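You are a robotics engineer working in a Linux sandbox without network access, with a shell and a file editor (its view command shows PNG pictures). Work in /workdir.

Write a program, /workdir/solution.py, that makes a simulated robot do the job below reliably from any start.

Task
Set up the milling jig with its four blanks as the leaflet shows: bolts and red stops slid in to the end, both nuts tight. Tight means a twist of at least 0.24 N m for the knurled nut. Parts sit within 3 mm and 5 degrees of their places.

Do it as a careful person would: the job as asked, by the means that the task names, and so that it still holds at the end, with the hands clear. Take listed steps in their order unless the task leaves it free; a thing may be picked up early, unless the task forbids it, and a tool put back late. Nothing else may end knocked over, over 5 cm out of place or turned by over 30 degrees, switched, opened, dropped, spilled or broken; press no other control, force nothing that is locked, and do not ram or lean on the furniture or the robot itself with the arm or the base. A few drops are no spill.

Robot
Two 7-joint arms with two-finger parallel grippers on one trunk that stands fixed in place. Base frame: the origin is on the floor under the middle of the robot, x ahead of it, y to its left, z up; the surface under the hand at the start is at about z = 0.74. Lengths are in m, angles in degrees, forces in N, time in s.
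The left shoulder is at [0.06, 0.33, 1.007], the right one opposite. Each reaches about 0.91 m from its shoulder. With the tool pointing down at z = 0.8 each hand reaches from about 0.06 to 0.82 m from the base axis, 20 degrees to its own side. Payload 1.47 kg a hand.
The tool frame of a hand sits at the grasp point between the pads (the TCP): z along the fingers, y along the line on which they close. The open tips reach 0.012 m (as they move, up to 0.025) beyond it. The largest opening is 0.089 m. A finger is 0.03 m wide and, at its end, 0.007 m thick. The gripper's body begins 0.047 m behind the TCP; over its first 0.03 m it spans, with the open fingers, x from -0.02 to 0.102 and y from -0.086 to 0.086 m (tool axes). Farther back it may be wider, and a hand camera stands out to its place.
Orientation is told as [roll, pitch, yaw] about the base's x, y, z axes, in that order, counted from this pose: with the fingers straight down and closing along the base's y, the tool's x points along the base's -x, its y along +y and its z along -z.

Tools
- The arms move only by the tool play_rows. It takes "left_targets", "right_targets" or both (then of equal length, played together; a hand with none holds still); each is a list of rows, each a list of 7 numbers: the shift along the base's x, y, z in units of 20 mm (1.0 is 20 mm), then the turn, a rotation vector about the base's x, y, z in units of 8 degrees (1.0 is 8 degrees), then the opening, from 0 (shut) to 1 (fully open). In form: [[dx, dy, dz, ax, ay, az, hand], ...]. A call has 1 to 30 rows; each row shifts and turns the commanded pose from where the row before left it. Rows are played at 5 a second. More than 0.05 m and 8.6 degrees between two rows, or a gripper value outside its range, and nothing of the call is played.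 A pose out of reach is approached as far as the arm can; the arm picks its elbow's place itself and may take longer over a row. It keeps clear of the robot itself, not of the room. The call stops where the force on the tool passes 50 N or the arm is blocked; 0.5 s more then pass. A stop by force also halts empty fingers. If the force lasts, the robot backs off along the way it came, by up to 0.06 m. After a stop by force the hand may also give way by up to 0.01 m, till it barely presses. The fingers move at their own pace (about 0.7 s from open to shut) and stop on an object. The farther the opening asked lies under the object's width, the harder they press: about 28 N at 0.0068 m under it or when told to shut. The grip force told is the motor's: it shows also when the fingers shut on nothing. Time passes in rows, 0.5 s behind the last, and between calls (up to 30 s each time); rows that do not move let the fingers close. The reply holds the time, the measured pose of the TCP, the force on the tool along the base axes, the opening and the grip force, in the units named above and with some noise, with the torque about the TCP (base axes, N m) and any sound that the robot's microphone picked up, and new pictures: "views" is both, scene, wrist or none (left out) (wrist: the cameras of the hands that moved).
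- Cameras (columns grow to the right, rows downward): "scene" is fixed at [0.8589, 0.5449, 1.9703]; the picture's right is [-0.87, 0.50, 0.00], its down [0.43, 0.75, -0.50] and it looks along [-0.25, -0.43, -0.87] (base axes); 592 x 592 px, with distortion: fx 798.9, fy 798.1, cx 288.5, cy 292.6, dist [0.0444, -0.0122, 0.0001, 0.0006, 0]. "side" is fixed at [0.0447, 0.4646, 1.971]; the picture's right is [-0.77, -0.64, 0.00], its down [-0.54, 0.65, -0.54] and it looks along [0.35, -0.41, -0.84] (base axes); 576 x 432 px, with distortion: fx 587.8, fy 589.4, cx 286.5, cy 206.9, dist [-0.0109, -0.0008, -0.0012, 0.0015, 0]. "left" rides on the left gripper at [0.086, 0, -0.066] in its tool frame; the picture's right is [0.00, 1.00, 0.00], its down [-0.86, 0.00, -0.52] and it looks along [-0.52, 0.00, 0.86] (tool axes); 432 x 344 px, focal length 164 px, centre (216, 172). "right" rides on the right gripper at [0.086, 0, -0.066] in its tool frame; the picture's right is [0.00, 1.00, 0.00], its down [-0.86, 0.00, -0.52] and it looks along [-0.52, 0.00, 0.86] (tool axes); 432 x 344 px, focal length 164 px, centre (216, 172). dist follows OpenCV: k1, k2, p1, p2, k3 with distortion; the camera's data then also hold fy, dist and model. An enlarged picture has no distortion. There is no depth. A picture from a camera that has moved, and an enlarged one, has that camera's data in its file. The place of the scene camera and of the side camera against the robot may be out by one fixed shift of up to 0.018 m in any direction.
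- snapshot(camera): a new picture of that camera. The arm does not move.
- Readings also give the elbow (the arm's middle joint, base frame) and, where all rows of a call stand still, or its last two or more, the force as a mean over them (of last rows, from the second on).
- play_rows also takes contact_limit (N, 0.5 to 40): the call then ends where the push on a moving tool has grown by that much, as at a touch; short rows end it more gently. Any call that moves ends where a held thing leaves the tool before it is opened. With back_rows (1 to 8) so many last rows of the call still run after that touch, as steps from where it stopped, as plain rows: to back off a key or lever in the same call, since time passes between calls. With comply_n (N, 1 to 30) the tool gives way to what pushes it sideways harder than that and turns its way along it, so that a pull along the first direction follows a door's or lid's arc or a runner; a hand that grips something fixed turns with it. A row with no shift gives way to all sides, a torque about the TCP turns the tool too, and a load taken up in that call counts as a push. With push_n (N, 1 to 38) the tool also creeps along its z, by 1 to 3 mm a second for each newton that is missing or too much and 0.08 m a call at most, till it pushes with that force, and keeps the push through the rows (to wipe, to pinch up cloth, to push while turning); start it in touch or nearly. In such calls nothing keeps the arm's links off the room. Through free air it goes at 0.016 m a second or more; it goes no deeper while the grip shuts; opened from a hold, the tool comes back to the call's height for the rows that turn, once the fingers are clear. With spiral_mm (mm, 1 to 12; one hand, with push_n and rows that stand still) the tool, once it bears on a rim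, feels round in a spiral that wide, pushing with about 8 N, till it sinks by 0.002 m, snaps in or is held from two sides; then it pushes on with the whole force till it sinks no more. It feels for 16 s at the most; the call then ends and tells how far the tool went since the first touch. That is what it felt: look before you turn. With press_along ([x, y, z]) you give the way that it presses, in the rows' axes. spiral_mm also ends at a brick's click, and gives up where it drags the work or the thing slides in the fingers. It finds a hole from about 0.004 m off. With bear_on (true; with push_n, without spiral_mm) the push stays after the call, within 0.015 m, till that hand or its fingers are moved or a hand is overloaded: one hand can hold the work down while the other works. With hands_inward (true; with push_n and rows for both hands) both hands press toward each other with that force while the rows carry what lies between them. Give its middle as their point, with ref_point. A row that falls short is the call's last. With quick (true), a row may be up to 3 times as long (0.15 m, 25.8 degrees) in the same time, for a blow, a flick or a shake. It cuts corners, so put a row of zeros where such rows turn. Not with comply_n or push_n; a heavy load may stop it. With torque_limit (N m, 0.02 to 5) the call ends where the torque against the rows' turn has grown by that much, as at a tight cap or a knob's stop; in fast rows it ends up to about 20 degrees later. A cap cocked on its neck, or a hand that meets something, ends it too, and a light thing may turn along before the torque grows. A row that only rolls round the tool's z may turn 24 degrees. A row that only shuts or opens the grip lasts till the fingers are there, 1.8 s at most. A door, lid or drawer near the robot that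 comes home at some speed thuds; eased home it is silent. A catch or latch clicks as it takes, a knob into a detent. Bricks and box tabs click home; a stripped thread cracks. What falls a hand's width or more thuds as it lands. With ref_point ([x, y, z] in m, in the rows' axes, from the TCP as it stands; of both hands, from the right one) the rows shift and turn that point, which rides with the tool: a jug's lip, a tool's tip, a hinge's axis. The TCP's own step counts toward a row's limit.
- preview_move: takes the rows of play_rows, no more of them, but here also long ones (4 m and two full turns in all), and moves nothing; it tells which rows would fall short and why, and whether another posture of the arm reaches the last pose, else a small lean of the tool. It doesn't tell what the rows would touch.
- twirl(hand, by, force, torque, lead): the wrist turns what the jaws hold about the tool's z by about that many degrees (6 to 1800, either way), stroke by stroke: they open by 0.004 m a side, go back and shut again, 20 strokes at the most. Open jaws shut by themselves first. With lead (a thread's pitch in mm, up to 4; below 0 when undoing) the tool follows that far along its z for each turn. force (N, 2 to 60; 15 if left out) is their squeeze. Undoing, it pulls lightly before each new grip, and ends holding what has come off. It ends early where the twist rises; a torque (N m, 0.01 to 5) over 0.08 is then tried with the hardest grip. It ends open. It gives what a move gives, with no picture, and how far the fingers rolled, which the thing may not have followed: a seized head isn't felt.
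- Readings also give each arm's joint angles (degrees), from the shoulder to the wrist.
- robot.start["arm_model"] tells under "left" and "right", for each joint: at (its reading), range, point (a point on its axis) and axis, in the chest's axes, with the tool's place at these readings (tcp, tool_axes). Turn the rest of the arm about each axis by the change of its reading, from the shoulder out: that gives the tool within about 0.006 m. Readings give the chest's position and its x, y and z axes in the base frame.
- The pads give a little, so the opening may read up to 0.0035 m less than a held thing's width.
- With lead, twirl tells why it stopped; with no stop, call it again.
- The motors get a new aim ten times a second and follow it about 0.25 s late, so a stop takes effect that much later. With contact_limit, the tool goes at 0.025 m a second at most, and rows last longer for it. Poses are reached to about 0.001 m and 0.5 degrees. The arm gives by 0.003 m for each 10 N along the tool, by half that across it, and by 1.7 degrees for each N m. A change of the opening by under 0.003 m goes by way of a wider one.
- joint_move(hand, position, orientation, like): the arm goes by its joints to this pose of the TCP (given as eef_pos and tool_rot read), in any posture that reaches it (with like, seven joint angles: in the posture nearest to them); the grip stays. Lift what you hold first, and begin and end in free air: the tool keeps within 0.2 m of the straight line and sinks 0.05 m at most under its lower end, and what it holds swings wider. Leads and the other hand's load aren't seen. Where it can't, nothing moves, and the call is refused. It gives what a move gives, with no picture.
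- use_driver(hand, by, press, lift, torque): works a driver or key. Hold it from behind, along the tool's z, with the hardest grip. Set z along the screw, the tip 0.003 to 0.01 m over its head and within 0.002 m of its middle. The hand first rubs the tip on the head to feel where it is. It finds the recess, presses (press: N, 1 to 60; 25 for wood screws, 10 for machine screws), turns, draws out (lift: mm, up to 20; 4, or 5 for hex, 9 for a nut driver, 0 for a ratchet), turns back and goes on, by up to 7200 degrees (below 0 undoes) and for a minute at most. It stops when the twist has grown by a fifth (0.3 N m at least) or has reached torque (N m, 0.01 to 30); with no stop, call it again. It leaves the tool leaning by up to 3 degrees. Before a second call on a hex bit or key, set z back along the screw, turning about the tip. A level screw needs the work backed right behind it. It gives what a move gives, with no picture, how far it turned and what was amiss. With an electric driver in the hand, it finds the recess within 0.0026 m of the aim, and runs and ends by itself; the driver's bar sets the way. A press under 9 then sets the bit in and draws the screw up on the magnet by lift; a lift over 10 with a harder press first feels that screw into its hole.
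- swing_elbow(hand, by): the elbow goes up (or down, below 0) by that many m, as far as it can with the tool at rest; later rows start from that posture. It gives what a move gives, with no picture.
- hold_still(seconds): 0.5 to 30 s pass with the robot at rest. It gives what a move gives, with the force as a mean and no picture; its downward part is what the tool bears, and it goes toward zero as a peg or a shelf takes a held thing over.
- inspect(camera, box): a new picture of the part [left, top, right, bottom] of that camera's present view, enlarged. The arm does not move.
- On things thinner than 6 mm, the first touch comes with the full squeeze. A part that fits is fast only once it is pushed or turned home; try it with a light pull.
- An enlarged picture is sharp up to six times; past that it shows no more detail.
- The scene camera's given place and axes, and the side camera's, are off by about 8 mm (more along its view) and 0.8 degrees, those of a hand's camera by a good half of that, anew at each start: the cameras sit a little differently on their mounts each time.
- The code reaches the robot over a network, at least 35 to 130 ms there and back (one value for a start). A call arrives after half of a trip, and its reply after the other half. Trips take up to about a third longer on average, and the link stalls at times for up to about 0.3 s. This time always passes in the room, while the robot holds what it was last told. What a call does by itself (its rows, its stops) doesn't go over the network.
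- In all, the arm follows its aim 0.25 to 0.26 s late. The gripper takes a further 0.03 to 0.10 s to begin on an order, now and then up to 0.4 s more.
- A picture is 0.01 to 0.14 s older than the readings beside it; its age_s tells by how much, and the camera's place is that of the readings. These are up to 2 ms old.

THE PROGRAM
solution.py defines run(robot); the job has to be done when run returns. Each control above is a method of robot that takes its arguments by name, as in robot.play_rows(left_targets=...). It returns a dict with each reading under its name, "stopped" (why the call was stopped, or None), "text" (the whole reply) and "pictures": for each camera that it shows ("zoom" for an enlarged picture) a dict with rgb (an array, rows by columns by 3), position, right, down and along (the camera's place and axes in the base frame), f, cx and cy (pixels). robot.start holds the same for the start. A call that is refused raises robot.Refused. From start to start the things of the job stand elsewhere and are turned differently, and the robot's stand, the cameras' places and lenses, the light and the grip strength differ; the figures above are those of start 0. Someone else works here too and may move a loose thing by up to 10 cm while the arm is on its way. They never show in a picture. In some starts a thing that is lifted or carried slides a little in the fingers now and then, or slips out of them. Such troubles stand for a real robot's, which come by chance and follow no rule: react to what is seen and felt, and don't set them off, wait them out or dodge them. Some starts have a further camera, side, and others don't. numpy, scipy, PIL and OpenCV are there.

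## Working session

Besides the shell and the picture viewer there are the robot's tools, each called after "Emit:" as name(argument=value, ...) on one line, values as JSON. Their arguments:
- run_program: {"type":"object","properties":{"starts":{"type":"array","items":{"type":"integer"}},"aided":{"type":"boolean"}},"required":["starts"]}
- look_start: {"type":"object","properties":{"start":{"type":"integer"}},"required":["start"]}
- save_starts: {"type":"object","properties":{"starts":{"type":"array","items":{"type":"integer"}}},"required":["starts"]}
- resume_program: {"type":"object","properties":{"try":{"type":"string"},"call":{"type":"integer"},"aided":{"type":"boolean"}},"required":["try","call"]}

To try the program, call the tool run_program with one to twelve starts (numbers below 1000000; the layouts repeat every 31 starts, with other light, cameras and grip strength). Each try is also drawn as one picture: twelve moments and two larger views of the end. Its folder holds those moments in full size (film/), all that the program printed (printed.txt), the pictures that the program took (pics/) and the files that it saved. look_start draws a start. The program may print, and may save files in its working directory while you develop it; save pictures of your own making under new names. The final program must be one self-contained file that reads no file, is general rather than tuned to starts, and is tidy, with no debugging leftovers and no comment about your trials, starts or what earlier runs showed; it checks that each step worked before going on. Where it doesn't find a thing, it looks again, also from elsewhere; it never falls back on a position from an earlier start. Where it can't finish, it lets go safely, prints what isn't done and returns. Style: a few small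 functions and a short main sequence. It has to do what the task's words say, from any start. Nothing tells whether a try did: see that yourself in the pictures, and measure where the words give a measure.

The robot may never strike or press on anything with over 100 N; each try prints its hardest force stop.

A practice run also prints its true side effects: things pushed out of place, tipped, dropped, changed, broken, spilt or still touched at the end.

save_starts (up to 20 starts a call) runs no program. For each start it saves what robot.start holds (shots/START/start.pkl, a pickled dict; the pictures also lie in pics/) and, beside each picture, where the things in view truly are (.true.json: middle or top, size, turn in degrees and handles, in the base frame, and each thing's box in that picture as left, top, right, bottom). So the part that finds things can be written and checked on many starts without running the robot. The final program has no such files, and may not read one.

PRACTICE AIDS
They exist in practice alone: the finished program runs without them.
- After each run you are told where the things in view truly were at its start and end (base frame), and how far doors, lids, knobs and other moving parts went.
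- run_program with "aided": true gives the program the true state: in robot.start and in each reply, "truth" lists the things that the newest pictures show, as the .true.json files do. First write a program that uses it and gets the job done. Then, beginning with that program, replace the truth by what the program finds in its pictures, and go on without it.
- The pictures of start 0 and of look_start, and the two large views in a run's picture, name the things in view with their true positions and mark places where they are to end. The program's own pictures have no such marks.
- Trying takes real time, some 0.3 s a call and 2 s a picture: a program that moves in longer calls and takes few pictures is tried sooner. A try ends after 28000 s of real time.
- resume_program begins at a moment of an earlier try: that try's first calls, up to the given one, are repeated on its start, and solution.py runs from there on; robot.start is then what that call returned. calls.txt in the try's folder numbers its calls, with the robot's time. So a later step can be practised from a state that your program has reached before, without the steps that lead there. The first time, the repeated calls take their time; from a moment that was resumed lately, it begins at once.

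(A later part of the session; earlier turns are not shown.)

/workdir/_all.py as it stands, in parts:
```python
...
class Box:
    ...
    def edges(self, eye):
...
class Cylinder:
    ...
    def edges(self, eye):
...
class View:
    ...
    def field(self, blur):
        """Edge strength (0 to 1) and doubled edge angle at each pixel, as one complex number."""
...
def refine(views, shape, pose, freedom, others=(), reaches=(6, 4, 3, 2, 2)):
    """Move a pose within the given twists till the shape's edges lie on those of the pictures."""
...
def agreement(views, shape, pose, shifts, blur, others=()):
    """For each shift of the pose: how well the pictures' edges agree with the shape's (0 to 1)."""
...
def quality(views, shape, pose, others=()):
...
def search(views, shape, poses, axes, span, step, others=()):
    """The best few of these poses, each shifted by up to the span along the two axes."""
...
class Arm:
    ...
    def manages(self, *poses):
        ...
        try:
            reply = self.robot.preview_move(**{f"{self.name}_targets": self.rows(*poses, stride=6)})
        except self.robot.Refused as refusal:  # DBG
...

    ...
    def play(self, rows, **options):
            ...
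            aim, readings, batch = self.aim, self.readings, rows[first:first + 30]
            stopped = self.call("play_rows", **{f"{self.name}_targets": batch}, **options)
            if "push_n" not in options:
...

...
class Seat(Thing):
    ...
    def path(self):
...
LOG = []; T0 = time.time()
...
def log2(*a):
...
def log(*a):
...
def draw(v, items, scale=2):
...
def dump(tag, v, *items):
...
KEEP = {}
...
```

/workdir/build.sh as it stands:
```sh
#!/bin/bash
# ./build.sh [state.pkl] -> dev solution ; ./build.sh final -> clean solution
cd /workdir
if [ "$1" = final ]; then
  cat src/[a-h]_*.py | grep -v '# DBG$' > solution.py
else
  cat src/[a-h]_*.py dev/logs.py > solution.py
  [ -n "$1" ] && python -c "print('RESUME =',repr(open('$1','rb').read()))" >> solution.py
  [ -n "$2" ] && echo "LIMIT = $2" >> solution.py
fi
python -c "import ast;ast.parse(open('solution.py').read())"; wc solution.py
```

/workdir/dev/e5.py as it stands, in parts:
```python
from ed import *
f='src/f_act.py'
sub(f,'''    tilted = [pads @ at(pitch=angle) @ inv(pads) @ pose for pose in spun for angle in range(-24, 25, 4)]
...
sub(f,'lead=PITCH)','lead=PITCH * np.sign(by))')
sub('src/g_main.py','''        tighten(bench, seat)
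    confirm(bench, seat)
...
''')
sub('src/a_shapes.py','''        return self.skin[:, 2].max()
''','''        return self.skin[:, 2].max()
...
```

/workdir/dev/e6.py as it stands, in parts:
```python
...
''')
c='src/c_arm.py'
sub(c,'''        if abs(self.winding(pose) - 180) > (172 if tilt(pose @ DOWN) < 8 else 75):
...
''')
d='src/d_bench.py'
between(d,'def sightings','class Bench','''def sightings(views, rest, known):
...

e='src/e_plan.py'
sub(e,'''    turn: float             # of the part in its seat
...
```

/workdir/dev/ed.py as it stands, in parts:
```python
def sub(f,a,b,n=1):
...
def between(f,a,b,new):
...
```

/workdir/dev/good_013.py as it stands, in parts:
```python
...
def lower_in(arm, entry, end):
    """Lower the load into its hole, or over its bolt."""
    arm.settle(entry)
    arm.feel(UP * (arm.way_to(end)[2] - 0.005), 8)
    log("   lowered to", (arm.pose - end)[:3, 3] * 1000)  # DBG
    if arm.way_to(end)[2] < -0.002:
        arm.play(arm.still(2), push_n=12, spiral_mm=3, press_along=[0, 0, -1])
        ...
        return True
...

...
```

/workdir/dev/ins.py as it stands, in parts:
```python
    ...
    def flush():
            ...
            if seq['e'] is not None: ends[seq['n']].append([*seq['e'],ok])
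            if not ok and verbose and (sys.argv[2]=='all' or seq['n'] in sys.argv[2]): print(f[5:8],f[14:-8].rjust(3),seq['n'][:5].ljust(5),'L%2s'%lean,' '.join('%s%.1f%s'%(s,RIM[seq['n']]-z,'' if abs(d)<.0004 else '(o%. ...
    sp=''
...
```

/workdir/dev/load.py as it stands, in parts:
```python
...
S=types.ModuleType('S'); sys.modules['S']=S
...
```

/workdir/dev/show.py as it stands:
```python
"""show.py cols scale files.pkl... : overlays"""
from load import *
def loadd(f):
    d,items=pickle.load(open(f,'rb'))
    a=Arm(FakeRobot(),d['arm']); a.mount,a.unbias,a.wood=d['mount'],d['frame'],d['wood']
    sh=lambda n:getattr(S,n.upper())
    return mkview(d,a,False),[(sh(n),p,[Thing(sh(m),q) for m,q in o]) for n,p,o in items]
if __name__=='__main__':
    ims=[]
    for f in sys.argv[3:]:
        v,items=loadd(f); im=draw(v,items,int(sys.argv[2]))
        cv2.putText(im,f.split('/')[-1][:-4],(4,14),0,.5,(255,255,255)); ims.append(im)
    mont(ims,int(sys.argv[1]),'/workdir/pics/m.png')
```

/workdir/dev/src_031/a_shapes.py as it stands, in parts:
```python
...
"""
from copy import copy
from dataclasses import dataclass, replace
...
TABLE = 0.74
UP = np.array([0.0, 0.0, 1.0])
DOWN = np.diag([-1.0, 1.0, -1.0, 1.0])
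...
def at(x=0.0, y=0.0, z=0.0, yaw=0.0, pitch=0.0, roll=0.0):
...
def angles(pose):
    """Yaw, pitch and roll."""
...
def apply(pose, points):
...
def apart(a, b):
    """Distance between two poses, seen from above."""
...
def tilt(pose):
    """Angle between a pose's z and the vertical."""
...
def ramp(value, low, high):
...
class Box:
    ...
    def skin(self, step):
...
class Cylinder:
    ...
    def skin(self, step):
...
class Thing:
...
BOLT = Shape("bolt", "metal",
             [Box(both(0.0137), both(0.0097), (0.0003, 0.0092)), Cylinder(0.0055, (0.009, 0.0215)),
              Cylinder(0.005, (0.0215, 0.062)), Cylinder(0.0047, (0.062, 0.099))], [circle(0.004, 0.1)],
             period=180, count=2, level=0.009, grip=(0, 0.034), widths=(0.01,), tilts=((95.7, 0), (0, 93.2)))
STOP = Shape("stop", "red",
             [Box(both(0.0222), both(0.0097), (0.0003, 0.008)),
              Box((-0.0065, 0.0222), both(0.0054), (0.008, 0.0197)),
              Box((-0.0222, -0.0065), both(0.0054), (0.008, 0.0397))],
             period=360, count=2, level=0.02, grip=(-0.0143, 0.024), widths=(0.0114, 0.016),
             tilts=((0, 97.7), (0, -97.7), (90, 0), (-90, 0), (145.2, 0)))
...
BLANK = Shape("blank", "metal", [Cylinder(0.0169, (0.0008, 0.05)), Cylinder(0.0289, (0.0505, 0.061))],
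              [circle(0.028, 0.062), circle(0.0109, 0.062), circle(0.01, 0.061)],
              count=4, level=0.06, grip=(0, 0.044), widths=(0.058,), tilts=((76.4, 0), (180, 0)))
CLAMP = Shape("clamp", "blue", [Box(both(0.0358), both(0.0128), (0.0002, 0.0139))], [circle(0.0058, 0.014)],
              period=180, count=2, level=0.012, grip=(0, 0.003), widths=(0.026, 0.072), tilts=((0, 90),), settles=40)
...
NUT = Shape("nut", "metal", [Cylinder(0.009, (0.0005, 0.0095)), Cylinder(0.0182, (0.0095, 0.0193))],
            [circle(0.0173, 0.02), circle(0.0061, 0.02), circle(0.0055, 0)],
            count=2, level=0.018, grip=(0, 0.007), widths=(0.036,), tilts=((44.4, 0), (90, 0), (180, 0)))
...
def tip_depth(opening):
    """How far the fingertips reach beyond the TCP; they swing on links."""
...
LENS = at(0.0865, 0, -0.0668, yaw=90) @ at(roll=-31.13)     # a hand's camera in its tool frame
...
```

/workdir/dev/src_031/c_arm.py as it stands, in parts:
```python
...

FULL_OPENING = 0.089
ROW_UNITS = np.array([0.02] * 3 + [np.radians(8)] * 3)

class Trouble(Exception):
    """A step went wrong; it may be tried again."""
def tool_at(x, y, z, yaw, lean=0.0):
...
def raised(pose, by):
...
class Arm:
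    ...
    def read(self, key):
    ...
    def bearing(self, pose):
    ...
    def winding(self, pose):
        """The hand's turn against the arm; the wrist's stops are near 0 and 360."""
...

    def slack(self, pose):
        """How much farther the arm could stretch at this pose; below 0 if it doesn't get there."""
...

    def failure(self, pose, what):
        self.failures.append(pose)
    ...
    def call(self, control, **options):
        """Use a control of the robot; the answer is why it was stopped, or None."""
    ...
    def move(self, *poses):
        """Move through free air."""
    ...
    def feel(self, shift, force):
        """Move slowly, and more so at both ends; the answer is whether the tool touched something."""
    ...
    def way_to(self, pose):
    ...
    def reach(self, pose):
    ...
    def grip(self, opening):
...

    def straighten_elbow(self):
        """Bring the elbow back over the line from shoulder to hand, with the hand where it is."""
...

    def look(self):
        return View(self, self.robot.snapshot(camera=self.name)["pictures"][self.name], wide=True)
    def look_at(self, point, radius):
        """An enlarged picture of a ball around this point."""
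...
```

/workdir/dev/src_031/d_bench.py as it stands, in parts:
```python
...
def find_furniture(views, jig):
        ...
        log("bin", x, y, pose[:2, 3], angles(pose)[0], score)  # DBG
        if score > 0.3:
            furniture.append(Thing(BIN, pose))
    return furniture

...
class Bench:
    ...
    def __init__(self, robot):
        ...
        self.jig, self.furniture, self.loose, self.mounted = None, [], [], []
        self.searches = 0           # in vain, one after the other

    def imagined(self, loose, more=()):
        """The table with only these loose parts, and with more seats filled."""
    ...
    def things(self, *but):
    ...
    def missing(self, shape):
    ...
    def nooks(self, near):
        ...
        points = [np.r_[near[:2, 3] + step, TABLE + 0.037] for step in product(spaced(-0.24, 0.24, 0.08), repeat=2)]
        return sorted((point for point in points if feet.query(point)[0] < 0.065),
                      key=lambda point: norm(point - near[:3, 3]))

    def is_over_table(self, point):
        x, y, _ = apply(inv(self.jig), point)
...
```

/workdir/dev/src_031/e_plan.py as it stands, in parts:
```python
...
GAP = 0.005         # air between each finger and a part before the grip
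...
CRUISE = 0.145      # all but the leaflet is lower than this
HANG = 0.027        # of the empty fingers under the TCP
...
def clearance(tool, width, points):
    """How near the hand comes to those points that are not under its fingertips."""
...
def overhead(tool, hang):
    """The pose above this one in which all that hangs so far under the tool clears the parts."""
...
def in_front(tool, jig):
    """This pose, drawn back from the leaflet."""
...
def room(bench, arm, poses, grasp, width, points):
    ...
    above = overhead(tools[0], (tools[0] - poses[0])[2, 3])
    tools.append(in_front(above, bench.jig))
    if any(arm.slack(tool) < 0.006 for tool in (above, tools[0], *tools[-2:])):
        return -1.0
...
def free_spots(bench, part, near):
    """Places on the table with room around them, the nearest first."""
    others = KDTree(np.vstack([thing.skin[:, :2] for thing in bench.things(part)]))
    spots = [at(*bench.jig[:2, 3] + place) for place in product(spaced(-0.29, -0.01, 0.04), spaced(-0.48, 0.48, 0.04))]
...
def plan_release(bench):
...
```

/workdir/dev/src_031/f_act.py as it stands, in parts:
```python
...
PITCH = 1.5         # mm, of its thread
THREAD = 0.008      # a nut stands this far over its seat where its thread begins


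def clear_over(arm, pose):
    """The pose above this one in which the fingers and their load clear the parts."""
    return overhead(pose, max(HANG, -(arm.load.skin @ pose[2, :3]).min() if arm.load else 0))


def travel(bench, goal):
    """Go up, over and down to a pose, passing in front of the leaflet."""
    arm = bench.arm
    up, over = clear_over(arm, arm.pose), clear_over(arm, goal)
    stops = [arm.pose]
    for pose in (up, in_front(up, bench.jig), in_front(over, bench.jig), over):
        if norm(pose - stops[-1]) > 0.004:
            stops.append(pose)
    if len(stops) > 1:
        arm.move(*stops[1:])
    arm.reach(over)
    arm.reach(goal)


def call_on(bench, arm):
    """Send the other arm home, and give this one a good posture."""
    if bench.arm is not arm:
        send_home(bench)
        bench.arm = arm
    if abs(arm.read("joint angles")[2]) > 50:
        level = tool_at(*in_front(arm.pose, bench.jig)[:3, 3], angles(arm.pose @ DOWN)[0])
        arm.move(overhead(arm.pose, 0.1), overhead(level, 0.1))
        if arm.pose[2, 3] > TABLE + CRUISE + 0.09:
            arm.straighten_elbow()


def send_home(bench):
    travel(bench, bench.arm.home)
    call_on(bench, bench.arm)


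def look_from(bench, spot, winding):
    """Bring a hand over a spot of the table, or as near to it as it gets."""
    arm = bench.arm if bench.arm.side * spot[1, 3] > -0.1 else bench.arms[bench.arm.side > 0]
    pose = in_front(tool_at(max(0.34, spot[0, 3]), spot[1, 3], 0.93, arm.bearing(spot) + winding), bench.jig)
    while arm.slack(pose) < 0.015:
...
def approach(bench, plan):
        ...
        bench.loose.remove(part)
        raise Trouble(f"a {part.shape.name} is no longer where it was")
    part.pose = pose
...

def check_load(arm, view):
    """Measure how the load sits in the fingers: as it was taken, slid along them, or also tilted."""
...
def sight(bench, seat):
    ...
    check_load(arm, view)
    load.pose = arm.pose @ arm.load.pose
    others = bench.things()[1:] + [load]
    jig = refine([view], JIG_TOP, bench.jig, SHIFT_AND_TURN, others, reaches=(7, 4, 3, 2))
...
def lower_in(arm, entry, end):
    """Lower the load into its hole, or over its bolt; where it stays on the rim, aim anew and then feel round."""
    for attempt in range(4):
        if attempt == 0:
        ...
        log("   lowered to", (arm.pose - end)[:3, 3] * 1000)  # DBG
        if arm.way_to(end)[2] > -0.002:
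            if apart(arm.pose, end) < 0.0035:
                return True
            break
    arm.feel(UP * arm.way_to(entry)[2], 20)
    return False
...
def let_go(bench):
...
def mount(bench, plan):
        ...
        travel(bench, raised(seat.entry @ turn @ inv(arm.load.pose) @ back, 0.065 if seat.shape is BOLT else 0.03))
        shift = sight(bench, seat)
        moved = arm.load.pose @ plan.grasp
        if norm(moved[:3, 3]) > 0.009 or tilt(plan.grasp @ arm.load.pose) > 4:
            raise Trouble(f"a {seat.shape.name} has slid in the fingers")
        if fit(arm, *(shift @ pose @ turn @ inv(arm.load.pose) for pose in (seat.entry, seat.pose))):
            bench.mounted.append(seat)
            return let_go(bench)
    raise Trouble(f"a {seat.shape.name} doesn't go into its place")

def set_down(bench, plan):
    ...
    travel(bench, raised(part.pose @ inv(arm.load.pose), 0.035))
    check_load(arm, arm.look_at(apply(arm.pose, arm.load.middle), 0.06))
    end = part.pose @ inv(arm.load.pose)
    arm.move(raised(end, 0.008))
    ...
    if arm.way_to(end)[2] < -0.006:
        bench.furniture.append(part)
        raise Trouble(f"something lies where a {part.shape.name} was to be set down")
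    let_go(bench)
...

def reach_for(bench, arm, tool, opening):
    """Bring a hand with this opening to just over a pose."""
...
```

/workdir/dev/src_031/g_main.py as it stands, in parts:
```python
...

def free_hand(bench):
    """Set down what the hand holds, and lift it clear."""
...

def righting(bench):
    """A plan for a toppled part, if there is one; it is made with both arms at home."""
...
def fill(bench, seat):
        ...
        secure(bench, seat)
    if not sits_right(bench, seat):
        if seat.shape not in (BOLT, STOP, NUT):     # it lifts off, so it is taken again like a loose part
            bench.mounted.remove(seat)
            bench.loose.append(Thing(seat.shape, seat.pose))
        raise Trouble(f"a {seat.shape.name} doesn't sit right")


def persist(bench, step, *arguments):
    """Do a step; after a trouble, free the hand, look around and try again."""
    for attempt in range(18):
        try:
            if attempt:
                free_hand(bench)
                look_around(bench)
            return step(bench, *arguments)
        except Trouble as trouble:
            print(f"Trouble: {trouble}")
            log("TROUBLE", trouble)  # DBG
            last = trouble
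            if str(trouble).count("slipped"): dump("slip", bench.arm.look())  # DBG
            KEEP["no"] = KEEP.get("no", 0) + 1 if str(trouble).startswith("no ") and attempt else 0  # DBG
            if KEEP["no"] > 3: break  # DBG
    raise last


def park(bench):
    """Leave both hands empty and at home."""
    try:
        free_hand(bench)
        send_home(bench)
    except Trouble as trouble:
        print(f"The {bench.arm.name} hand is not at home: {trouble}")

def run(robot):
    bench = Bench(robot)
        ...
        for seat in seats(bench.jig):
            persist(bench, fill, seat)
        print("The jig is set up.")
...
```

```bash
cd /workdir && sed 's/if not ok and verbose and/if ok and abs(seq["z"][0][1])>0.00015 and/' dev/ins.py | sed "s/if z>=2 else s+'OK'/if z>=2 else s+'OK%.1f'%(d*1000)/" > /tmp/ins2.py && python /tmp/ins2.py 028,029,030,031 all | grep -v "end mean" | awk '{print $3, $(NF-1), $NF}' | sed 's/ e.*//; s/ 0 / /; s/ L.. / /' | sort | uniq -c | tr '\n' ';'; cat dev/load.py; cat dev/ed.py
```

```text
      1 'liner': 'nut': '85/86'};      2 blank OK-0.5;      1 blank OK0.4;      2 liner OK-0.2;      4 liner OK-0.3;      3 liner OK-0.4;      4 liner OK-0.5;      5 liner OK-0.6;      5 liner OK-0.7;      3 liner OK-0.8;      1 liner OK-0.9;      2 liner OK-1.0;      1 liner OK0.2;      1 nut OK-0.2;      1 nut OK-0.3;      3 nut OK-0.4;      1 nut OK-0.5;      2 nut OK-0.6;      4 nut OK-0.7;      3 nut OK-0.8;      1 pin OK-0.3;      2 washe OK-0.7;      1 washe OK-0.9;      1 washe OK-1.0;      1 washe OK-1.1;      1 washe OK-1.6;import sys,pickle,json,glob,numpy as np,cv2,time
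import types
S=types.ModuleType('S'); sys.modules['S']=S
src=''.join(open(f).read() for f in sorted(glob.glob('/workdir/src/[a-h]_*.py')))+open('/workdir/dev/logs.py').read()
exec(compile(src,'/workdir/_all.py','exec'),S.__dict__); open('/workdir/_all.py','w').write(src)
from S import *
np.set_printoptions(precision=4,suppress=True,linewidth=160)
class FakeRobot:
    class Refused(Exception): pass
    def preview_move(self,**k): return {'text':'ok'}
    start={f'{n}_{k}':v for n in('left','right') for k,v in(('opening',.089),('eef_pos',[.4,0,1]),('tool_rot',[0,0,0]),('joint angles',[0,0,0,90,0,70,-150]))}
def mkview(d,arm,wide,opening=.089):
    v=View.__new__(View); v.arm=arm
    for k in('rgb','f','centre','told'): setattr(v,k,d[k])
    v.fingers=finger(d.get('opening',opening))+[PALM]
    sm=cv2.GaussianBlur(v.rgb.astype(np.float32),(0,0),.7)
    if wide: arm.wood=wood_colour(sm,arm.wood)
    v.image=sm/arm.wood; v.fields={}
    return v
def load(run):
    V,jig=pickle.load(open(glob.glob(f'/workdir/runs/{run}/views.pkl')[0],'rb'))
    b=Bench(FakeRobot()); arms={a.name:a for a in b.arms}
    return {k:[mkview(d,arms[d['arm']],not k.startswith('cal')) for d in vs] for k,vs in V.items()},b,arms
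def truth(start):
    out={}
    for f in glob.glob(f'/workdir/shots/{start}/pics/*.true.json'):
        for t in json.load(open(f))['things']: out[(t['name'],tuple(t['centre']))]=t
    return list(out.values())
sys.path.insert(0,'/workdir/dev')
from mont import mont
def sub(f,a,b,n=1):
    f='/workdir/'+f; s=open(f).read(); assert s.count(a)>=1,(f,a); open(f,'w').write(s.replace(a,b) if n==0 else s.replace(a,b,n))
def between(f,a,b,new):
    f='/workdir/'+f; s=open(f).read(); i=s.index(a); j=s.index(b,i) if b else len(s); open(f,'w').write(s[:i]+new+s[j:])
```

```bash
cd /workdir/dev && python - <<'E'
from ed import *
# ---- arm
between('src/c_arm.py','    def slack(self, pose):','    def failure(self',
'''    def stretch(self, pose):
        """How far the wrist is from the shoulder at this pose."""
        axis = pose[:3, 2]
        hub = pose[:3, 3] - 0.247 * axis - self.shoulder
        along = hub @ axis
        return np.hypot(along, norm(hub - along * axis) - 0.076)

    def slack(self, pose):
        """How much farther the arm could stretch at this pose; below 0 if it doesn't get there."""
        wound, lean = abs(self.winding(pose) - 180), tilt(pose @ DOWN)
        if wound > (172 if lean < 8 else 135) or (lean > 45 and wound < 70):     # there the wrist would hang low
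            return -1.0
        stretch = self.stretch(pose)
        return min(FULL_STRETCH - stretch, stretch - 0.17)

    def within_reach(self, pose, slack=0.003):
        """This pose, drawn toward the shoulder till the arm has this slack."""
        while self.stretch(pose) > FULL_STRETCH - slack:
            pose = at(*0.002 * (self.shoulder - pose[:3, 3])[:2]) @ pose
        return pose

''')
sub('src/c_arm.py','FULL_OPENING = 0.089\n','FULL_OPENING, FULL_STRETCH = 0.089, 0.645\n')
between('src/c_arm.py','    def straighten_elbow(self):','    def look(self)',
'''    def take_posture(self, pose):
        """Go by the joints to a pose near by, with the elbow bent and over the line from shoulder to hand."""
        joints = self.read("joint angles")
        like = [-self.side * self.bearing(pose), joints[1] * np.cos(np.radians(joints[2])), 0, max(50, joints[3]), 0,
                joints[5], self.side * (self.winding(pose) - 180)]
        with suppress(Trouble):
            self.call("joint_move", hand=self.name, position=pose[:3, 3].tolist(),
                      orientation=angles(pose @ DOWN)[::-1].tolist(), like=[float(angle) for angle in like])

''')
sub('src/a_shapes.py','from copy import copy','from contextlib import suppress\nfrom copy import copy')
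# ---- bench
sub('src/d_bench.py','''        self.searches = 0           # in vain, one after the other
''','''        self.searches = 0           # in vain, one after the other
        self.shunned = []           # parts as they would stand on spots that proved not to be free
''')
between('src/d_bench.py','        return sorted((point for point in points if feet','    def is_over_table',
'''        tops = [np.r_[part.pose[:2, 3], TABLE + 0.1] for part in self.mounted
                if part.shape in (BLANK, CLAMP) and apart(part.pose, near) < 0.12]
        return sorted(tops + [point for point in points if feet.query(point)[0] < 0.065],
                      key=lambda point: norm(point - near[:3, 3]))

''')
# ---- plan
sub('src/e_plan.py','''    tools.append(in_front(above, bench.jig))
    if any(arm.slack(tool) < 0.006 for tool in (above, tools[0], *tools[-2:])):''',
'''    tools.append(in_front(above, bench.jig))
    if any(arm.slack(tool) < 0.006 for tool in (above, tools[0], overhead(tools[-2], HANG), *tools[-2:])):''')
sub('src/e_plan.py','''    others = KDTree(np.vstack([thing.skin[:, :2] for thing in bench.things(part)]))''',
'''    others = KDTree(np.vstack([thing.skin[:, :2] for thing in bench.things(part) + bench.shunned]))''')
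# ---- act
between('src/f_act.py','def clear_over(arm, pose):','def send_home',
'''def clear_over(arm, pose):
    """The pose above this one in which the fingers and their load clear the parts."""
    return arm.within_reach(overhead(pose, max(HANG, -(arm.load.skin @ pose[2, :3]).min() if arm.load else 0)))


def cross(bench, goal):
    """Go up and across to over a pose, passing in front of the leaflet."""
    arm = bench.arm
    up, over = clear_over(arm, arm.pose), clear_over(arm, goal)
    stops = [arm.pose]
    for pose in (up, in_front(up, bench.jig), in_front(over, bench.jig), over):
        if norm(pose - stops[-1]) > 0.004:
            stops.append(pose)
    if len(stops) > 1:
        arm.move(*stops[1:])


def travel(bench, goal):
    cross(bench, goal)
    bench.arm.reach(clear_over(bench.arm, goal))
    bench.arm.reach(goal)


def reset_posture(bench):
    """Lift the hand well clear, and undo the drift of the arm's elbow."""
    arm = bench.arm
    level = tool_at(*in_front(arm.pose, bench.jig)[:3, 3], angles(arm.pose @ DOWN)[0])
    goal = arm.within_reach(overhead(level, 0.1), 0.03)
    arm.move(arm.within_reach(overhead(arm.pose, 0.1)), goal)
    if arm.pose[2, 3] > TABLE + CRUISE + 0.05:
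        arm.take_posture(goal)


def call_on(bench, arm):
    """Send the other arm home, and give this one a good posture."""
    if bench.arm is not arm:
        send_home(bench)
        bench.arm = arm
    if abs(arm.read("joint angles")[2]) > 50:
        reset_posture(bench)


''')
sub('src/f_act.py','''    call_on(bench, arm)
    travel(bench, pose)


def look_closely''','''    call_on(bench, arm)
    cross(bench, pose)
    arm.move(pose)


def look_closely''')
sub('src/f_act.py','''        raise Trouble(f"a {part.shape.name} is no longer where it was")''','''        raise arm.failure(plan.tool, f"no longer finds a {part.shape.name} where it was")''')
between('src/f_act.py','def check_load(arm, view):','    load.pose = arm.pose @ arm.load.pose\n',
'''def load_pose(arm, view):
    """How the load sits in the fingers: as it was taken, slid along them, or also tilted; None if it isn't seen."""
    def tilted(pitches):
        return [pads @ at(pitch=side * pitch) @ inv(pads) @ pose for pose, pitch, side in product(slid, pitches, (1, -1))]

    shape, tool = arm.load.shape, arm.pose
    x, y, z = tool[:3, :3].T
    expected, pads, none = tool @ arm.load.pose, tool @ at(z=tip_depth(arm.width) - 0.008), np.zeros(3)
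    spun = [expected @ at(yaw=turn) for turn in (range(-24, 25, 12) if shape is BOLT else [0])]
    slid = [pose @ at(z=-by) for pose in spun for by in ((0, 0.024, 0.048) if shape is BOLT else [0])]
    twists = [np.r_[x, none], np.r_[y, none]] + [np.r_[none, expected[:3, 2]]] * (shape is BOLT)
    fits, swing = [], [np.r_[z, none], np.r_[none, y]]
    for doubt, guesses, axes, span, more in ((0, spun, [x, y], 0.002, []),
                                             (0.05, slid, [x, UP], 0.014, [np.r_[UP, none]]),
                                             (0.12, tilted(range(2, 24, 4)), [x, z], 0.014, swing),
                                             (0.16, tilted(range(26, 92, 4)), [x, z], 0.01, swing)):
        for guess in search([view], shape, guesses, axes, span, 0.001):
            pose = refine([view], shape, guess, np.array(twists + more))
            sideways = abs(x @ (pose @ inv(expected) @ pads - pads)[:3, 3])
            fits.append((quality([view], shape, pose) - doubt - 0.1 * ramp(sideways, 0.001, 0.003), pose))
            log2("      fit", doubt, (inv(tool) @ (pose - expected))[:3, 3] * 1000, angles(inv(expected) @ pose), fits[-1][0])  # DBG
    score, pose = max(fits, key=lambda fit: fit[0])
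    log("   hold", shape.name, (inv(tool) @ (pose - expected))[:3, 3] * 1000, angles(inv(expected) @ pose), [max(f[0] for f in part) for part in np.array_split(np.array(fits, object), [min(3, len(spun)), 2 * min(3, len(spun)), 2 * min(3, len(spun)) + 3])])  # DBG
    dump("hold_" + shape.name, view, (shape, pose), (shape, expected))  # DBG
    return inv(tool) @ pose if score > 0.2 else None


def has_slid(grasp, pose, allowed=4):
    """Whether a load at this pose in the tool frame has moved, or tilted by more than is allowed, since its grasp."""
    return pose is None or norm((pose @ grasp)[:3, 3]) > 0.007 + allowed / 2000 or tilt(grasp @ pose) > allowed


def check_load(plan, view, allowed=4):
    """Measure how the load sits in the fingers, and make sure that the plan still suits it."""
    arm, pose = plan.arm, load_pose(plan.arm, view)
    if pose is not None:
        arm.load.pose = pose
    if has_slid(plan.grasp, pose, allowed):
        raise arm.failure(arm.pose, f"no longer holds a {arm.load.shape.name} as it took it")


def look_at_load(arm):
    return arm.look_at(apply(arm.pose, arm.load.middle), 0.06)


def sight(bench, plan):
    """Measure the load and its seat in one picture; the answer is how far the seat lies from where it was thought."""
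    arm, seat = plan.arm, plan.seat
    load = Thing(arm.load.shape, arm.pose @ arm.load.pose)
    view = arm.look_at((load.middle + seat.entry[:3, 3]) / 2 - 0.01 * UP, 0.07)
    check_load(plan, view)
''')
sub('src/f_act.py','''        if score > 0.3:
            shift = pose @ inv(end) @ shift
''','''        if score > 0.3:
            shift = at(*np.clip((pose - end)[:2, 3], *BOLT_PLAY)) @ shift
''')
sub('src/f_act.py','''THREAD = 0.008 ''','''BOLT_PLAY = (-0.003, -0.0009), (0.0007, 0.0009)     # the least and most that a bolt's end can be off in x and y
THREAD = 0.008 ''')
between('src/f_act.py','        if arm.way_to(end)[2] > -0.002:\n','    arm.feel(UP * arm.way_to(entry)[2], 20)',
'''        down = arm.way_to(end)[2] > -0.002
        if down and apart(arm.pose, end) < 0.0035:
            return True
        if down or has_slid(inv(arm.load.pose), load_pose(arm, look_at_load(arm)), 6):
            break
''')
sub('src/f_act.py','''    """Lower the load into its hole, or over its bolt; where it stays on the rim, aim anew and then feel round."""
''','''    """Lower the load into its hole, or over its bolt.

    Where it stays on the rim, push again, aim anew and then feel round, unless it has given way in the fingers.
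    """
''')
between('src/f_act.py','        shift = sight(bench, seat)\n','        if fit(arm','        shift = sight(bench, plan)\n')
sub('src/f_act.py','''    raise Trouble(f"a {seat.shape.name} doesn't go into its place")''','''    raise arm.failure(arm.pose, f"doesn't get a {seat.shape.name} into its place")''')
sub('src/f_act.py','    check_load(arm, arm.look_at(apply(arm.pose, arm.load.middle), 0.06))\n','    check_load(plan, look_at_load(arm), 14)\n')
sub('src/f_act.py','''        bench.furniture.append(part)
        raise Trouble(f"something lies where a {part.shape.name} was to be set down")''','''        bench.shunned.append(part)
        raise Trouble(f"a {part.shape.name} met something on its way down to the table")''')
sub('src/f_act.py','''def reach_for(bench''','''def set_down_by_touch(bench):
    """Lower a load that can't be made out onto a free spot till it touches; it is then to be looked for again."""
    arm, points = bench.arm, np.vstack([thing.skin for thing in bench.things()])
    tools = [tool_at(*spot[:2, 3], TABLE + HANG, arm.bearing(spot) + 180)
             for spot in free_spots(bench, None, at(0.42, 0.3 * arm.side))[:40]]
    tool = max(tools, key=lambda tool: min(0.02, clearance(tool, arm.width, points)))
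    travel(bench, raised(tool, 0.11))
    arm.feel(-0.115 * UP, 5)
    let_go(bench)


def reach_for(bench''')
# ---- main
between('src/g_main.py','def free_hand(bench):','def righting',
'''def trouble_in(step, *arguments):
    """Do a step; the answer is what went wrong, or None."""
    try:
        step(*arguments)
    except Trouble as trouble:
        print(f"Trouble: {trouble}")
        log("TROUBLE", trouble)  # DBG
        return trouble


def release(bench):
    set_down(bench, plan_release(bench))


def free_hand(bench):
    """Set down what the hand holds, and lift it clear."""
    arm = bench.arm
    for step in (release, release, release, reset_posture, set_down_by_touch):
        if arm.load:
            trouble_in(step, bench)
    if arm.load:
        raise Trouble(f"a {arm.load.shape.name} can't be set down")
    if arm.asked == 0:
        arm.grip(min(FULL_OPENING, arm.opening + 2 * GAP))
    arm.move(arm.within_reach(overhead(arm.pose, 0.06)))


def recover(bench, again):
    """After a trouble: free the hand, and find what is missing."""
    free_hand(bench)
    if again:
        reset_posture(bench)
    look_around(bench)


''')
between('src/g_main.py','    if not sits_right(bench, seat):','def run(robot)',
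'''    if not sits_right(bench, seat):
        if seat.shape is STOP:
            push_home(bench, seat)
        elif seat.shape not in (BOLT, NUT):     # it lifts off, so it is taken again like a loose part
            bench.mounted.remove(seat)
            bench.loose.append(Thing(seat.shape, seat.pose))
        raise Trouble(f"a {seat.shape.name} doesn't sit right")


def persist(bench, seat):
    """Fill a seat; after a trouble, recover and try again."""
    trouble = trouble_in(fill, bench, seat)
    for attempt in range(17):
        if trouble:
            trouble = trouble_in(recover, bench, attempt) or trouble_in(fill, bench, seat)
            KEEP["no"] = KEEP.get("no", 0) + 1 if str(trouble).startswith("no ") else 0  # DBG
            if KEEP["no"] > 2: break  # DBG
    if trouble:
        raise trouble
    bench.forget_troubles()


def park(bench):
    """Leave both hands empty and at home."""
    free_hand(bench)
    if trouble_in(send_home, bench):
        reset_posture(bench)
        send_home(bench)


''')
sub('src/g_main.py','persist(bench, fill, seat)','persist(bench, seat)')
sub('src/g_main.py','        park(bench)\n','        trouble_in(park, bench)\n')
sub('src/d_bench.py','    def imagined(self','''    def forget_troubles(self):
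        self.shunned = []
        for arm in self.arms:
            arm.failures = []

    def imagined(self''')
sub('dev/load.py',"v.image=sm/arm.wood; v.fields={}","v.image=sm/arm.wood; v.fields={}; v.wide=wide")
E
cat > t30.py <<'E'
"""re-run load_pose on hold dumps"""
from show import *
import os
from multiprocessing import Pool
S.dump=lambda *a:None
S.log2=lambda *a:S.LOG.append(a)
def one(f):
    v,items=loadd(f); a=v.arm
    shape,old,exp=items[0][0],items[0][1],items[1][1]
    tool=a.unbias@v.told@inv(LENS)
    a.reply={f'{a.name}_eef_pos':tool[:3,3],f'{a.name}_tool_rot':angles(tool@DOWN)[::-1]}
    a.width=2*v.fingers[0].low[1]; a.load=Thing(shape,inv(tool)@exp)
    S.LOG.clear(); t=time.process_time(); p=load_pose(a,v); t=time.process_time()-t
    sc=[l for l in S.LOG if l[0]=='   hold'][-1][-1]
    return f,shape.name,None if p is None else tilt(inv(exp)@tool@p),tilt(inv(exp)@old),sc,t
if __name__=='__main__':
    fs=[f for r in sys.argv[1:] for f in sorted(glob.glob(f'/workdir/runs/{r}*/d*_hold_*.pkl'))]
    R=Pool(os.cpu_count()).map(one,fs)
    for f,n,t,o,sc,_ in R:
        if t is None or t>3 or o>3 or max(sc)<.3: print(f[14:-4],t and round(t,1),round(o,1),np.round(sc,2))
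    for n in set(r[1] for r in R):
        sc=np.array([r[4] for r in R if r[1]==n and r[2] is not None and r[2]<3])
        print(n,len(sc),'best pct',np.percentile(sc.max(1),[0,5,50]).round(2),'min margin over swing',(sc.max(1)-sc[:,3]).min().round(2),'t',round(np.mean([r[5] for r in R if r[1]==n]),1))
E
nproc; time OMP_NUM_THREADS=1 OPENBLAS_NUM_THREADS=1 python t30.py 031 | awk '!/161\/d0(2[6-9]|[34])/ && !/156\/d0(2[5-9]|[34])/'
```

```text
2
031_start156/d022_hold_stop 13.2 13.3 [0.28 0.15 0.31 0.17]
031_start158/d014_hold_stop 24.5 24.5 [0.22 0.26 0.48 0.44]
031_start161/d024_hold_liner 35.4 0.0 [0.09 0.07 0.05 0.45]
031_start161/d025_hold_liner 35.4 0.0 [0.09 0.07 0.03 0.39]
pin 11 best pct [0.61 0.61 0.67] min margin over swing 0.26 t 0.1
washer 18 best pct [0.58 0.61 0.71] min margin over swing 0.31 t 0.1
liner 44 best pct [0.73 0.74 0.77] min margin over swing 0.19 t 0.3
nut 18 best pct [0.62 0.62 0.66] min margin over swing 0.36 t 0.2
stop 38 best pct [0.41 0.44 0.53] min margin over swing 0.06 t 0.2
clamp 18 best pct [0.68 0.7  0.81] min margin over swing 0.17 t 0.2
bolt 25 best pct [0.54 0.56 0.61] min margin over swing 0.35 t 1.7
blank 38 best pct [0.53 0.65 0.71] min margin over swing 0.38 t 0.3
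real	0m49.813s
user	1m29.307s
sys	0m1.858s
```

```bash
cd /workdir/dev && python - <<'E'
from show import *
ims=[]
for f in ('../runs/031_start156/d022_hold_stop.pkl','../runs/031_start156/d023_hold_stop.pkl'):
    v,items=loadd(f)
    for it in ([],items):
        im=draw(v,it,4); ims.append(im[4*90:4*245,4*170:4*260])
cv2.imwrite('../pics/m.png',np.hstack(ims))
E
grep -v "scatter\|preview\|pic d" ../runs/031_start156/log.txt | awk '$1>=255 && $1<=271' | sed 's/play_rows//; s/_targets//; s/ j \[.*\]//' | cut -c1-200 | tail -8
```

```text
  255  241   20       .  {'right': 3} [ 791.2 -229.   829.5] [152.6  24.    0. ] F [-0.2 -1.  -0.3] M [-0.04 -0.02  0.  ] o 0.0217 
  255  242   20    measure stop [ 1.6298 -0.8984  0.    ] 0.6296 0.6653
  256  243   20       .  {'right': 2} [ 792.7 -230.7  812. ] [153.1  23.9   0.1] F [-1.4 -0.2  0. ] M [ 0.02 -0.01 -0.02] o 0.0217 
  260  245   20       .  {'right': 17, 'contact_limit': 3} [ 792.4 -229.2  784.7] [153.1  23.9   0. ] F [ 0.4  1.4 -0.4] M [ 0.01 -0.02 -0.01] o 0.0217 
  261  246   20       .  {'right': 2, 'contact_limit': 3} [ 792.2 -229.   787.5] [153.1  24.    0. ] F [ 0.  -0.3  0.9] M [ 0.01 -0.01 -0.02] o 0.0217 
  262  247   20       .  {'right': 1} [ 792.3 -229.   787.5] [153.1  24.    0. ] F [-0.1 -0.3 -0.1] M [ 0.01 -0.04 -0.01] o 0.0117 
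  268  255   20       .  {'right': 30} [417.9 -78.4 931.2] [-50.5  24.    0.2] F [ 0.2 -0.3 -0.7] M [-0.01  0.01 -0.02] o 0.0117 
  271  257   20       .  {'right': 8} [335.7 -31.  933.2] [-0.2 24.1 -0.2] F [ 0.7 -0.5 -0.6] M [0.01 0.   0.  ] o 0.0117 
```

View /workdir/pics/m.png

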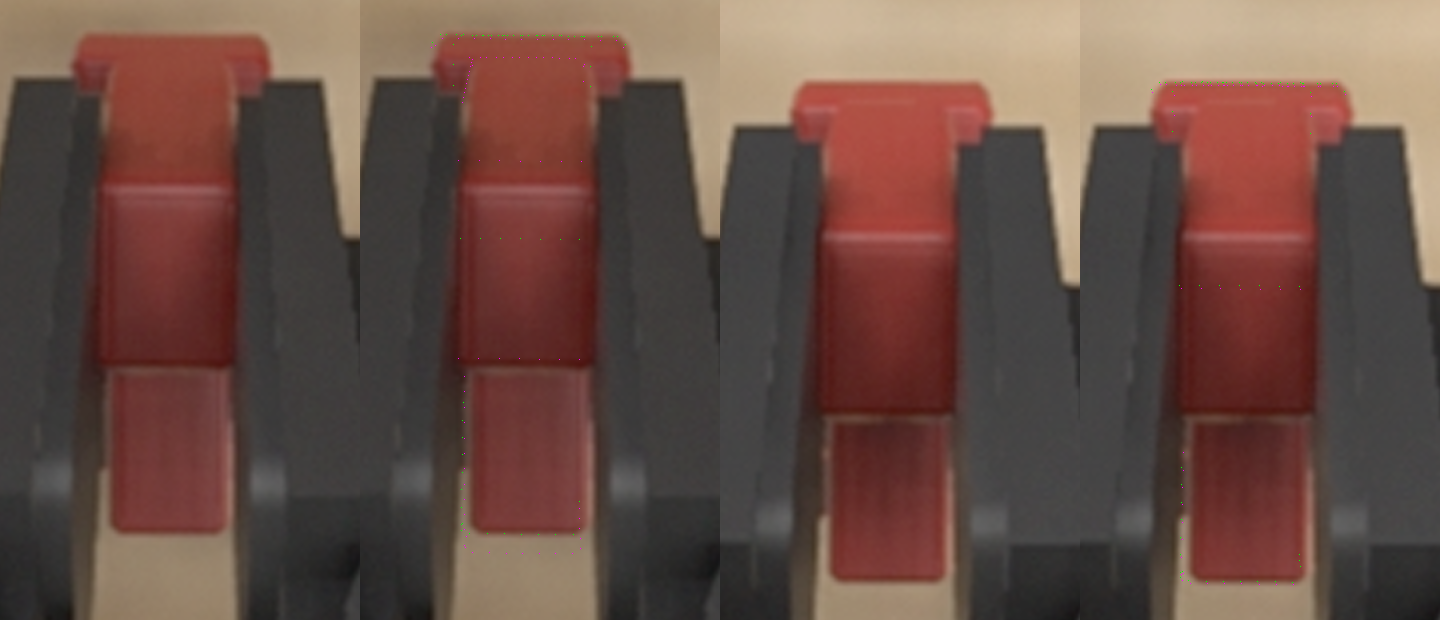

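```bash
cd /workdir/dev && cat > /tmp/l.py <<'E'
import sys; sys.path.insert(0,'/workdir/dev')
from show import *
f=sys.argv[1]
v,items=loadd(f); a=v.arm
shape,old,exp=items[0][0],items[0][1],items[1][1]
tool=a.unbias@v.told@inv(LENS); x,y,z=tool[:3,:3].T; none=np.zeros(3)
pads=tool@at(z=tip_depth(.0117)-.008)
for p in range(-16,13,2):
    g=pads@at(pitch=p)@inv(pads)@exp
    g=search([v],shape,[g],[x,z],.008,.001)[0]
    r=refine([v],shape,g,np.array([np.r_[x,none],np.r_[y,none],np.r_[z,none]]))
    pts,px,n,_=v.edges(shape,r); fld=v.field(0); s=((n@[1,-1j])**2*fld[np.rint(px[:,1]).astype(int),np.rint(px[:,0]).astype(int)]).real
    c=abs(n[:,1])>.7
    print(p,((inv(tool)@(r@inv(exp)@pads-pads))[:3,3]*1000).round(1),round(quality([v],shape,r),2),'cross',c.sum(),s[c].mean().round(2),'side',(~c).sum(),s[~c].mean().round(2))
E
python /tmp/l.py ../runs/031_start156/d022_hold_stop.pkl
```

```text
-16 [ 6.4 -0.2  5.8] 0.28 cross 24 0.46 side 22 0.34
-14 [ 4.3 -0.1  6.3] 0.37 cross 28 0.53 side 19 0.52
-12 [ 4.2 -0.2  5.5] 0.5 cross 52 0.68 side 22 0.52
-10 [ 3.6 -0.1  4.9] 0.49 cross 52 0.64 side 22 0.58
-8 [ 3.2 -0.1  4.3] 0.48 cross 52 0.6 side 22 0.64
-6 [ 2.9 -0.1  3.4] 0.42 cross 52 0.51 side 20 0.63
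-4 [ 2.6 -0.1  2.5] 0.37 cross 52 0.43 side 24 0.55
-2 [ 2.4 -0.2  1.6] 0.37 cross 52 0.43 side 25 0.55
0 [-2.7 -0.1  1.4] 0.26 cross 44 0.13 side 44 0.49
2 [-0.8 -0.   0.2] 0.35 cross 47 0.4 side 45 0.46
4 [-3.2 -0.   2. ] 0.48 cross 47 0.57 side 48 0.59
6 [-4.   0.4  1.1] 0.43 cross 46 0.37 side 53 0.65
8 [-4.2  0.4  0. ] 0.42 cross 46 0.29 side 52 0.69
10 [-4.6  0.3 -1. ] 0.38 cross 48 0.23 side 51 0.67
12 [-4.7  0.3 -2.4] 0.38 cross 46 0.26 side 50 0.64
```

```bash
cd /workdir/dev && cat > /tmp/l2.py <<'E'
import sys; sys.path.insert(0,'/workdir/dev')
from show import *
f=sys.argv[1]
v,items=loadd(f); a=v.arm
shape,old,exp=items[0][0],items[0][1],items[1][1]
tool=a.unbias@v.told@inv(LENS); x,y,z=tool[:3,:3].T; none=np.zeros(3)
pads=tool@at(z=tip_depth(.0117)-.008)
R=[]
for p in range(-12,13,4):
  for dz in range(-20,5,3):
    g=pads@at(pitch=p)@inv(pads)@exp@at(z=dz/1000)
    sh=np.outer(np.arange(-10,10.1,.5)/1000,x)
    g=at(*sh[agreement([v],shape,g,sh,.0005).argmax()])@g
    r=refine([v],shape,g,np.array([np.r_[x,none],np.r_[y,none],np.r_[z,none],np.r_[none,y]]))
    R.append((quality([v],shape,r),p,dz,((inv(exp)@r)[:3,3]*1000).round(1),angles(inv(exp)@r)[1].round(1),r))
R.sort(key=lambda r:-r[0])
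for r in R[:14]: print(*r[:5])
cv2.imwrite('../pics/m.png',draw(v,[(shape,R[0][-1])],5)[5*90:5*245,5*170:5*260])
E
python /tmp/l2.py ../runs/031_start156/d022_hold_stop.pkl
```

```text
0.537376990052581 -12 -20 [  4.6   0.  -18.4] -13.2
0.5290391193388656 -12 -8 [ 0.3 -0.1 -0. ] -13.2
0.5290389049507532 -12 -11 [ 0.3 -0.1 -0. ] -13.2
0.5143138566286442 -12 -5 [0.2 0.1 0.2] -13.2
0.5121977674435588 -8 -14 [ 0.1  0.8 -0.9] -9.8
0.507625091139763 -12 -17 [ 2.2  0.5 -8.3] -13.3
0.5058520517368861 -12 -14 [ 0.3 -0.2  0. ] -13.2
0.5058496340975159 -12 -2 [ 0.3 -0.2 -0. ] -13.2
0.5057551659808569 -8 -11 [ 0.   0.8 -0.7] -9.9
0.501441272402805 0 1 [ 0.2  0.2 -4. ] 3.5
0.5006655198702836 0 -2 [ 0.2  0.3 -4. ] 3.5
0.4991301651164949 4 -8 [ 0.3  0.4 -4.1] 3.5
0.4965029090465348 8 -14 [ 0.3  0.5 -4.2] 3.5
0.49520331754996094 -8 -2 [-0.1 -0.1 -0.7] -9.1
```

```bash
cd /workdir && ls runs/031_start164/state_* | head -6; awk '$0 ~ /18[5-9]\./' runs/031_start164/calls.txt | cut -c1-80 | head; ./build.sh $(ls runs/031_start164/state_* | sed -n 4p) 5 && cat >> solution.py <<'E'
_load_pose = load_pose
def load_pose(arm, view):
    if arm.load.shape is PIN and KEEP.get("blind", 0) < 4:
        KEEP["blind"] = KEEP.get("blind", 0) + 1
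        return None
    return _load_pose(arm, view)
E
```

```text
runs/031_start164/state_00066.7.pkl
runs/031_start164/state_00112.8.pkl
runs/031_start164/state_00151.1.pkl
runs/031_start164/state_00185.4.pkl
runs/031_start164/state_00190.3.pkl
runs/031_start164/state_00195.2.pkl
94 185.4 s play_rows
95 185.5 s inspect
96 186.8 s play_rows
97 187.7 s play_rows
98 188.5 s play_rows
99 189.3 s play_rows
  2080  12542 114082 solution.py
```

Emit:
resume_program(try="031_start164", call=99)

```text
start 164: the program ran to its end; ended at 375 s after 111 calls; force stops 0; side effects: none; picture: runs/032_start164/film.png
truly, at the start (base frame, m): bronze liner middle [0.441, 0.221, 0.757], turned 64.0 degrees; flanged blank middle [0.605, 0.305, 0.771], turned -4.0 degrees; bronze liner middle [0.679, 0.318, 0.757], turned -82.0 degrees; flanged blank middle [0.639, 0.419, 0.771], turned -101.0 degrees; bronze liner middle [0.838, 0.352, 0.757], turned 25.0 degrees; flanged blank middle [0.689, 0.2, 0.771], turned -73.0 degrees; bronze liner middle [0.552, 0.512, 0.757], turned -1.0 degrees; flanged blank middle [0.387, 0.351, 0.771], turned -77.0 degrees; slot bolt middle [0.585, -0.115, 0.79], turned -60.0 degrees; slot stop middle [0.725, 0.066, 0.76], turned 138.0 degrees; bridge clamp middle [0.428, -0.429, 0.747], turned -154.0 degrees; thick washer middle [0.415, -0.026, 0.744], turned -178.0 degrees; slot bolt middle [0.657, -0.207, 0.79], turned -95.0 degrees; slot stop middle [0.547, -0.202, 0.76], turned -84.0 degrees; bridge clamp middle [0.803, -0.228, 0.747], turned -66.0 degrees; thick washer middle [0.478, -0.163, 0.744], turned -2.0 degrees
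truly, at the end (base frame, m): bronze liner middle [0.441, 0.221, 0.757], turned 64.0 degrees; flanged blank middle [0.605, 0.305, 0.771], turned -4.0 degrees; bronze liner middle [0.679, 0.318, 0.757], turned -82.0 degrees; flanged blank middle [0.639, 0.419, 0.771], turned -101.0 degrees; bronze liner middle [0.838, 0.352, 0.757], turned 25.0 degrees; flanged blank middle [0.689, 0.2, 0.771], turned -73.0 degrees; bronze liner middle [0.552, 0.512, 0.757], turned -1.0 degrees; flanged blank middle [0.387, 0.351, 0.771], turned -77.0 degrees; slot bolt middle [0.59, 0.19, 0.81], turned -90.0 degrees; slot stop middle [0.554, 0.01, 0.78], turned -90.0 degrees; bridge clamp middle [0.428, -0.429, 0.747], turned -154.0 degrees; thick washer middle [0.415, -0.026, 0.744], turned -178.0 degrees; slot bolt middle [0.59, 0.01, 0.81], turned -90.0 degrees; slot stop middle [0.554, 0.19, 0.78], turned -90.0 degrees; bridge clamp middle [0.803, -0.228, 0.747], turned -66.0 degrees; thick washer middle [0.478, -0.163, 0.744], turned -2.0 degrees
Trouble: the right hand doesn't get to its place
Trouble: the right hand doesn't get to its place
Trouble: the right hand no longer holds a pin as it took it
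Trouble: the right hand no longer holds a pin as it took it
Trouble: the right hand no longer holds a pin as it took it
Trouble: the right hand no longer holds a pin as it took it
The jig is set up.
```

```bash
cd /workdir && grep -B2 -m1 joint_move runs/032_start164/log.txt | cut -c1-200; ./build.sh; rm -rf dev/src_033; cp -r src dev/src_033; rm -f dev/log.txt
```

```text
  200  150    1         | right hand out of reach, approached as far as the arm can: row 2 (row 2: joint 4 at its end (1 is at the shoulder); short by 0.011 m and 2.0 degrees)
  200  150    1         scatter [-6.6 -8.   0.   1.4 -1.   0.1] 2
  202  152    1       . joint_move {'hand': 'right'} [521.7 124.1 985.2] [-7.6  0.1  0.1] F [-0.7  0.   1.3] M [ 0.    0.02 -0.01] o 0.0216 j [  62   41  -31   60   20   84 -137] 
 2078 12533 98616 solution.py
```

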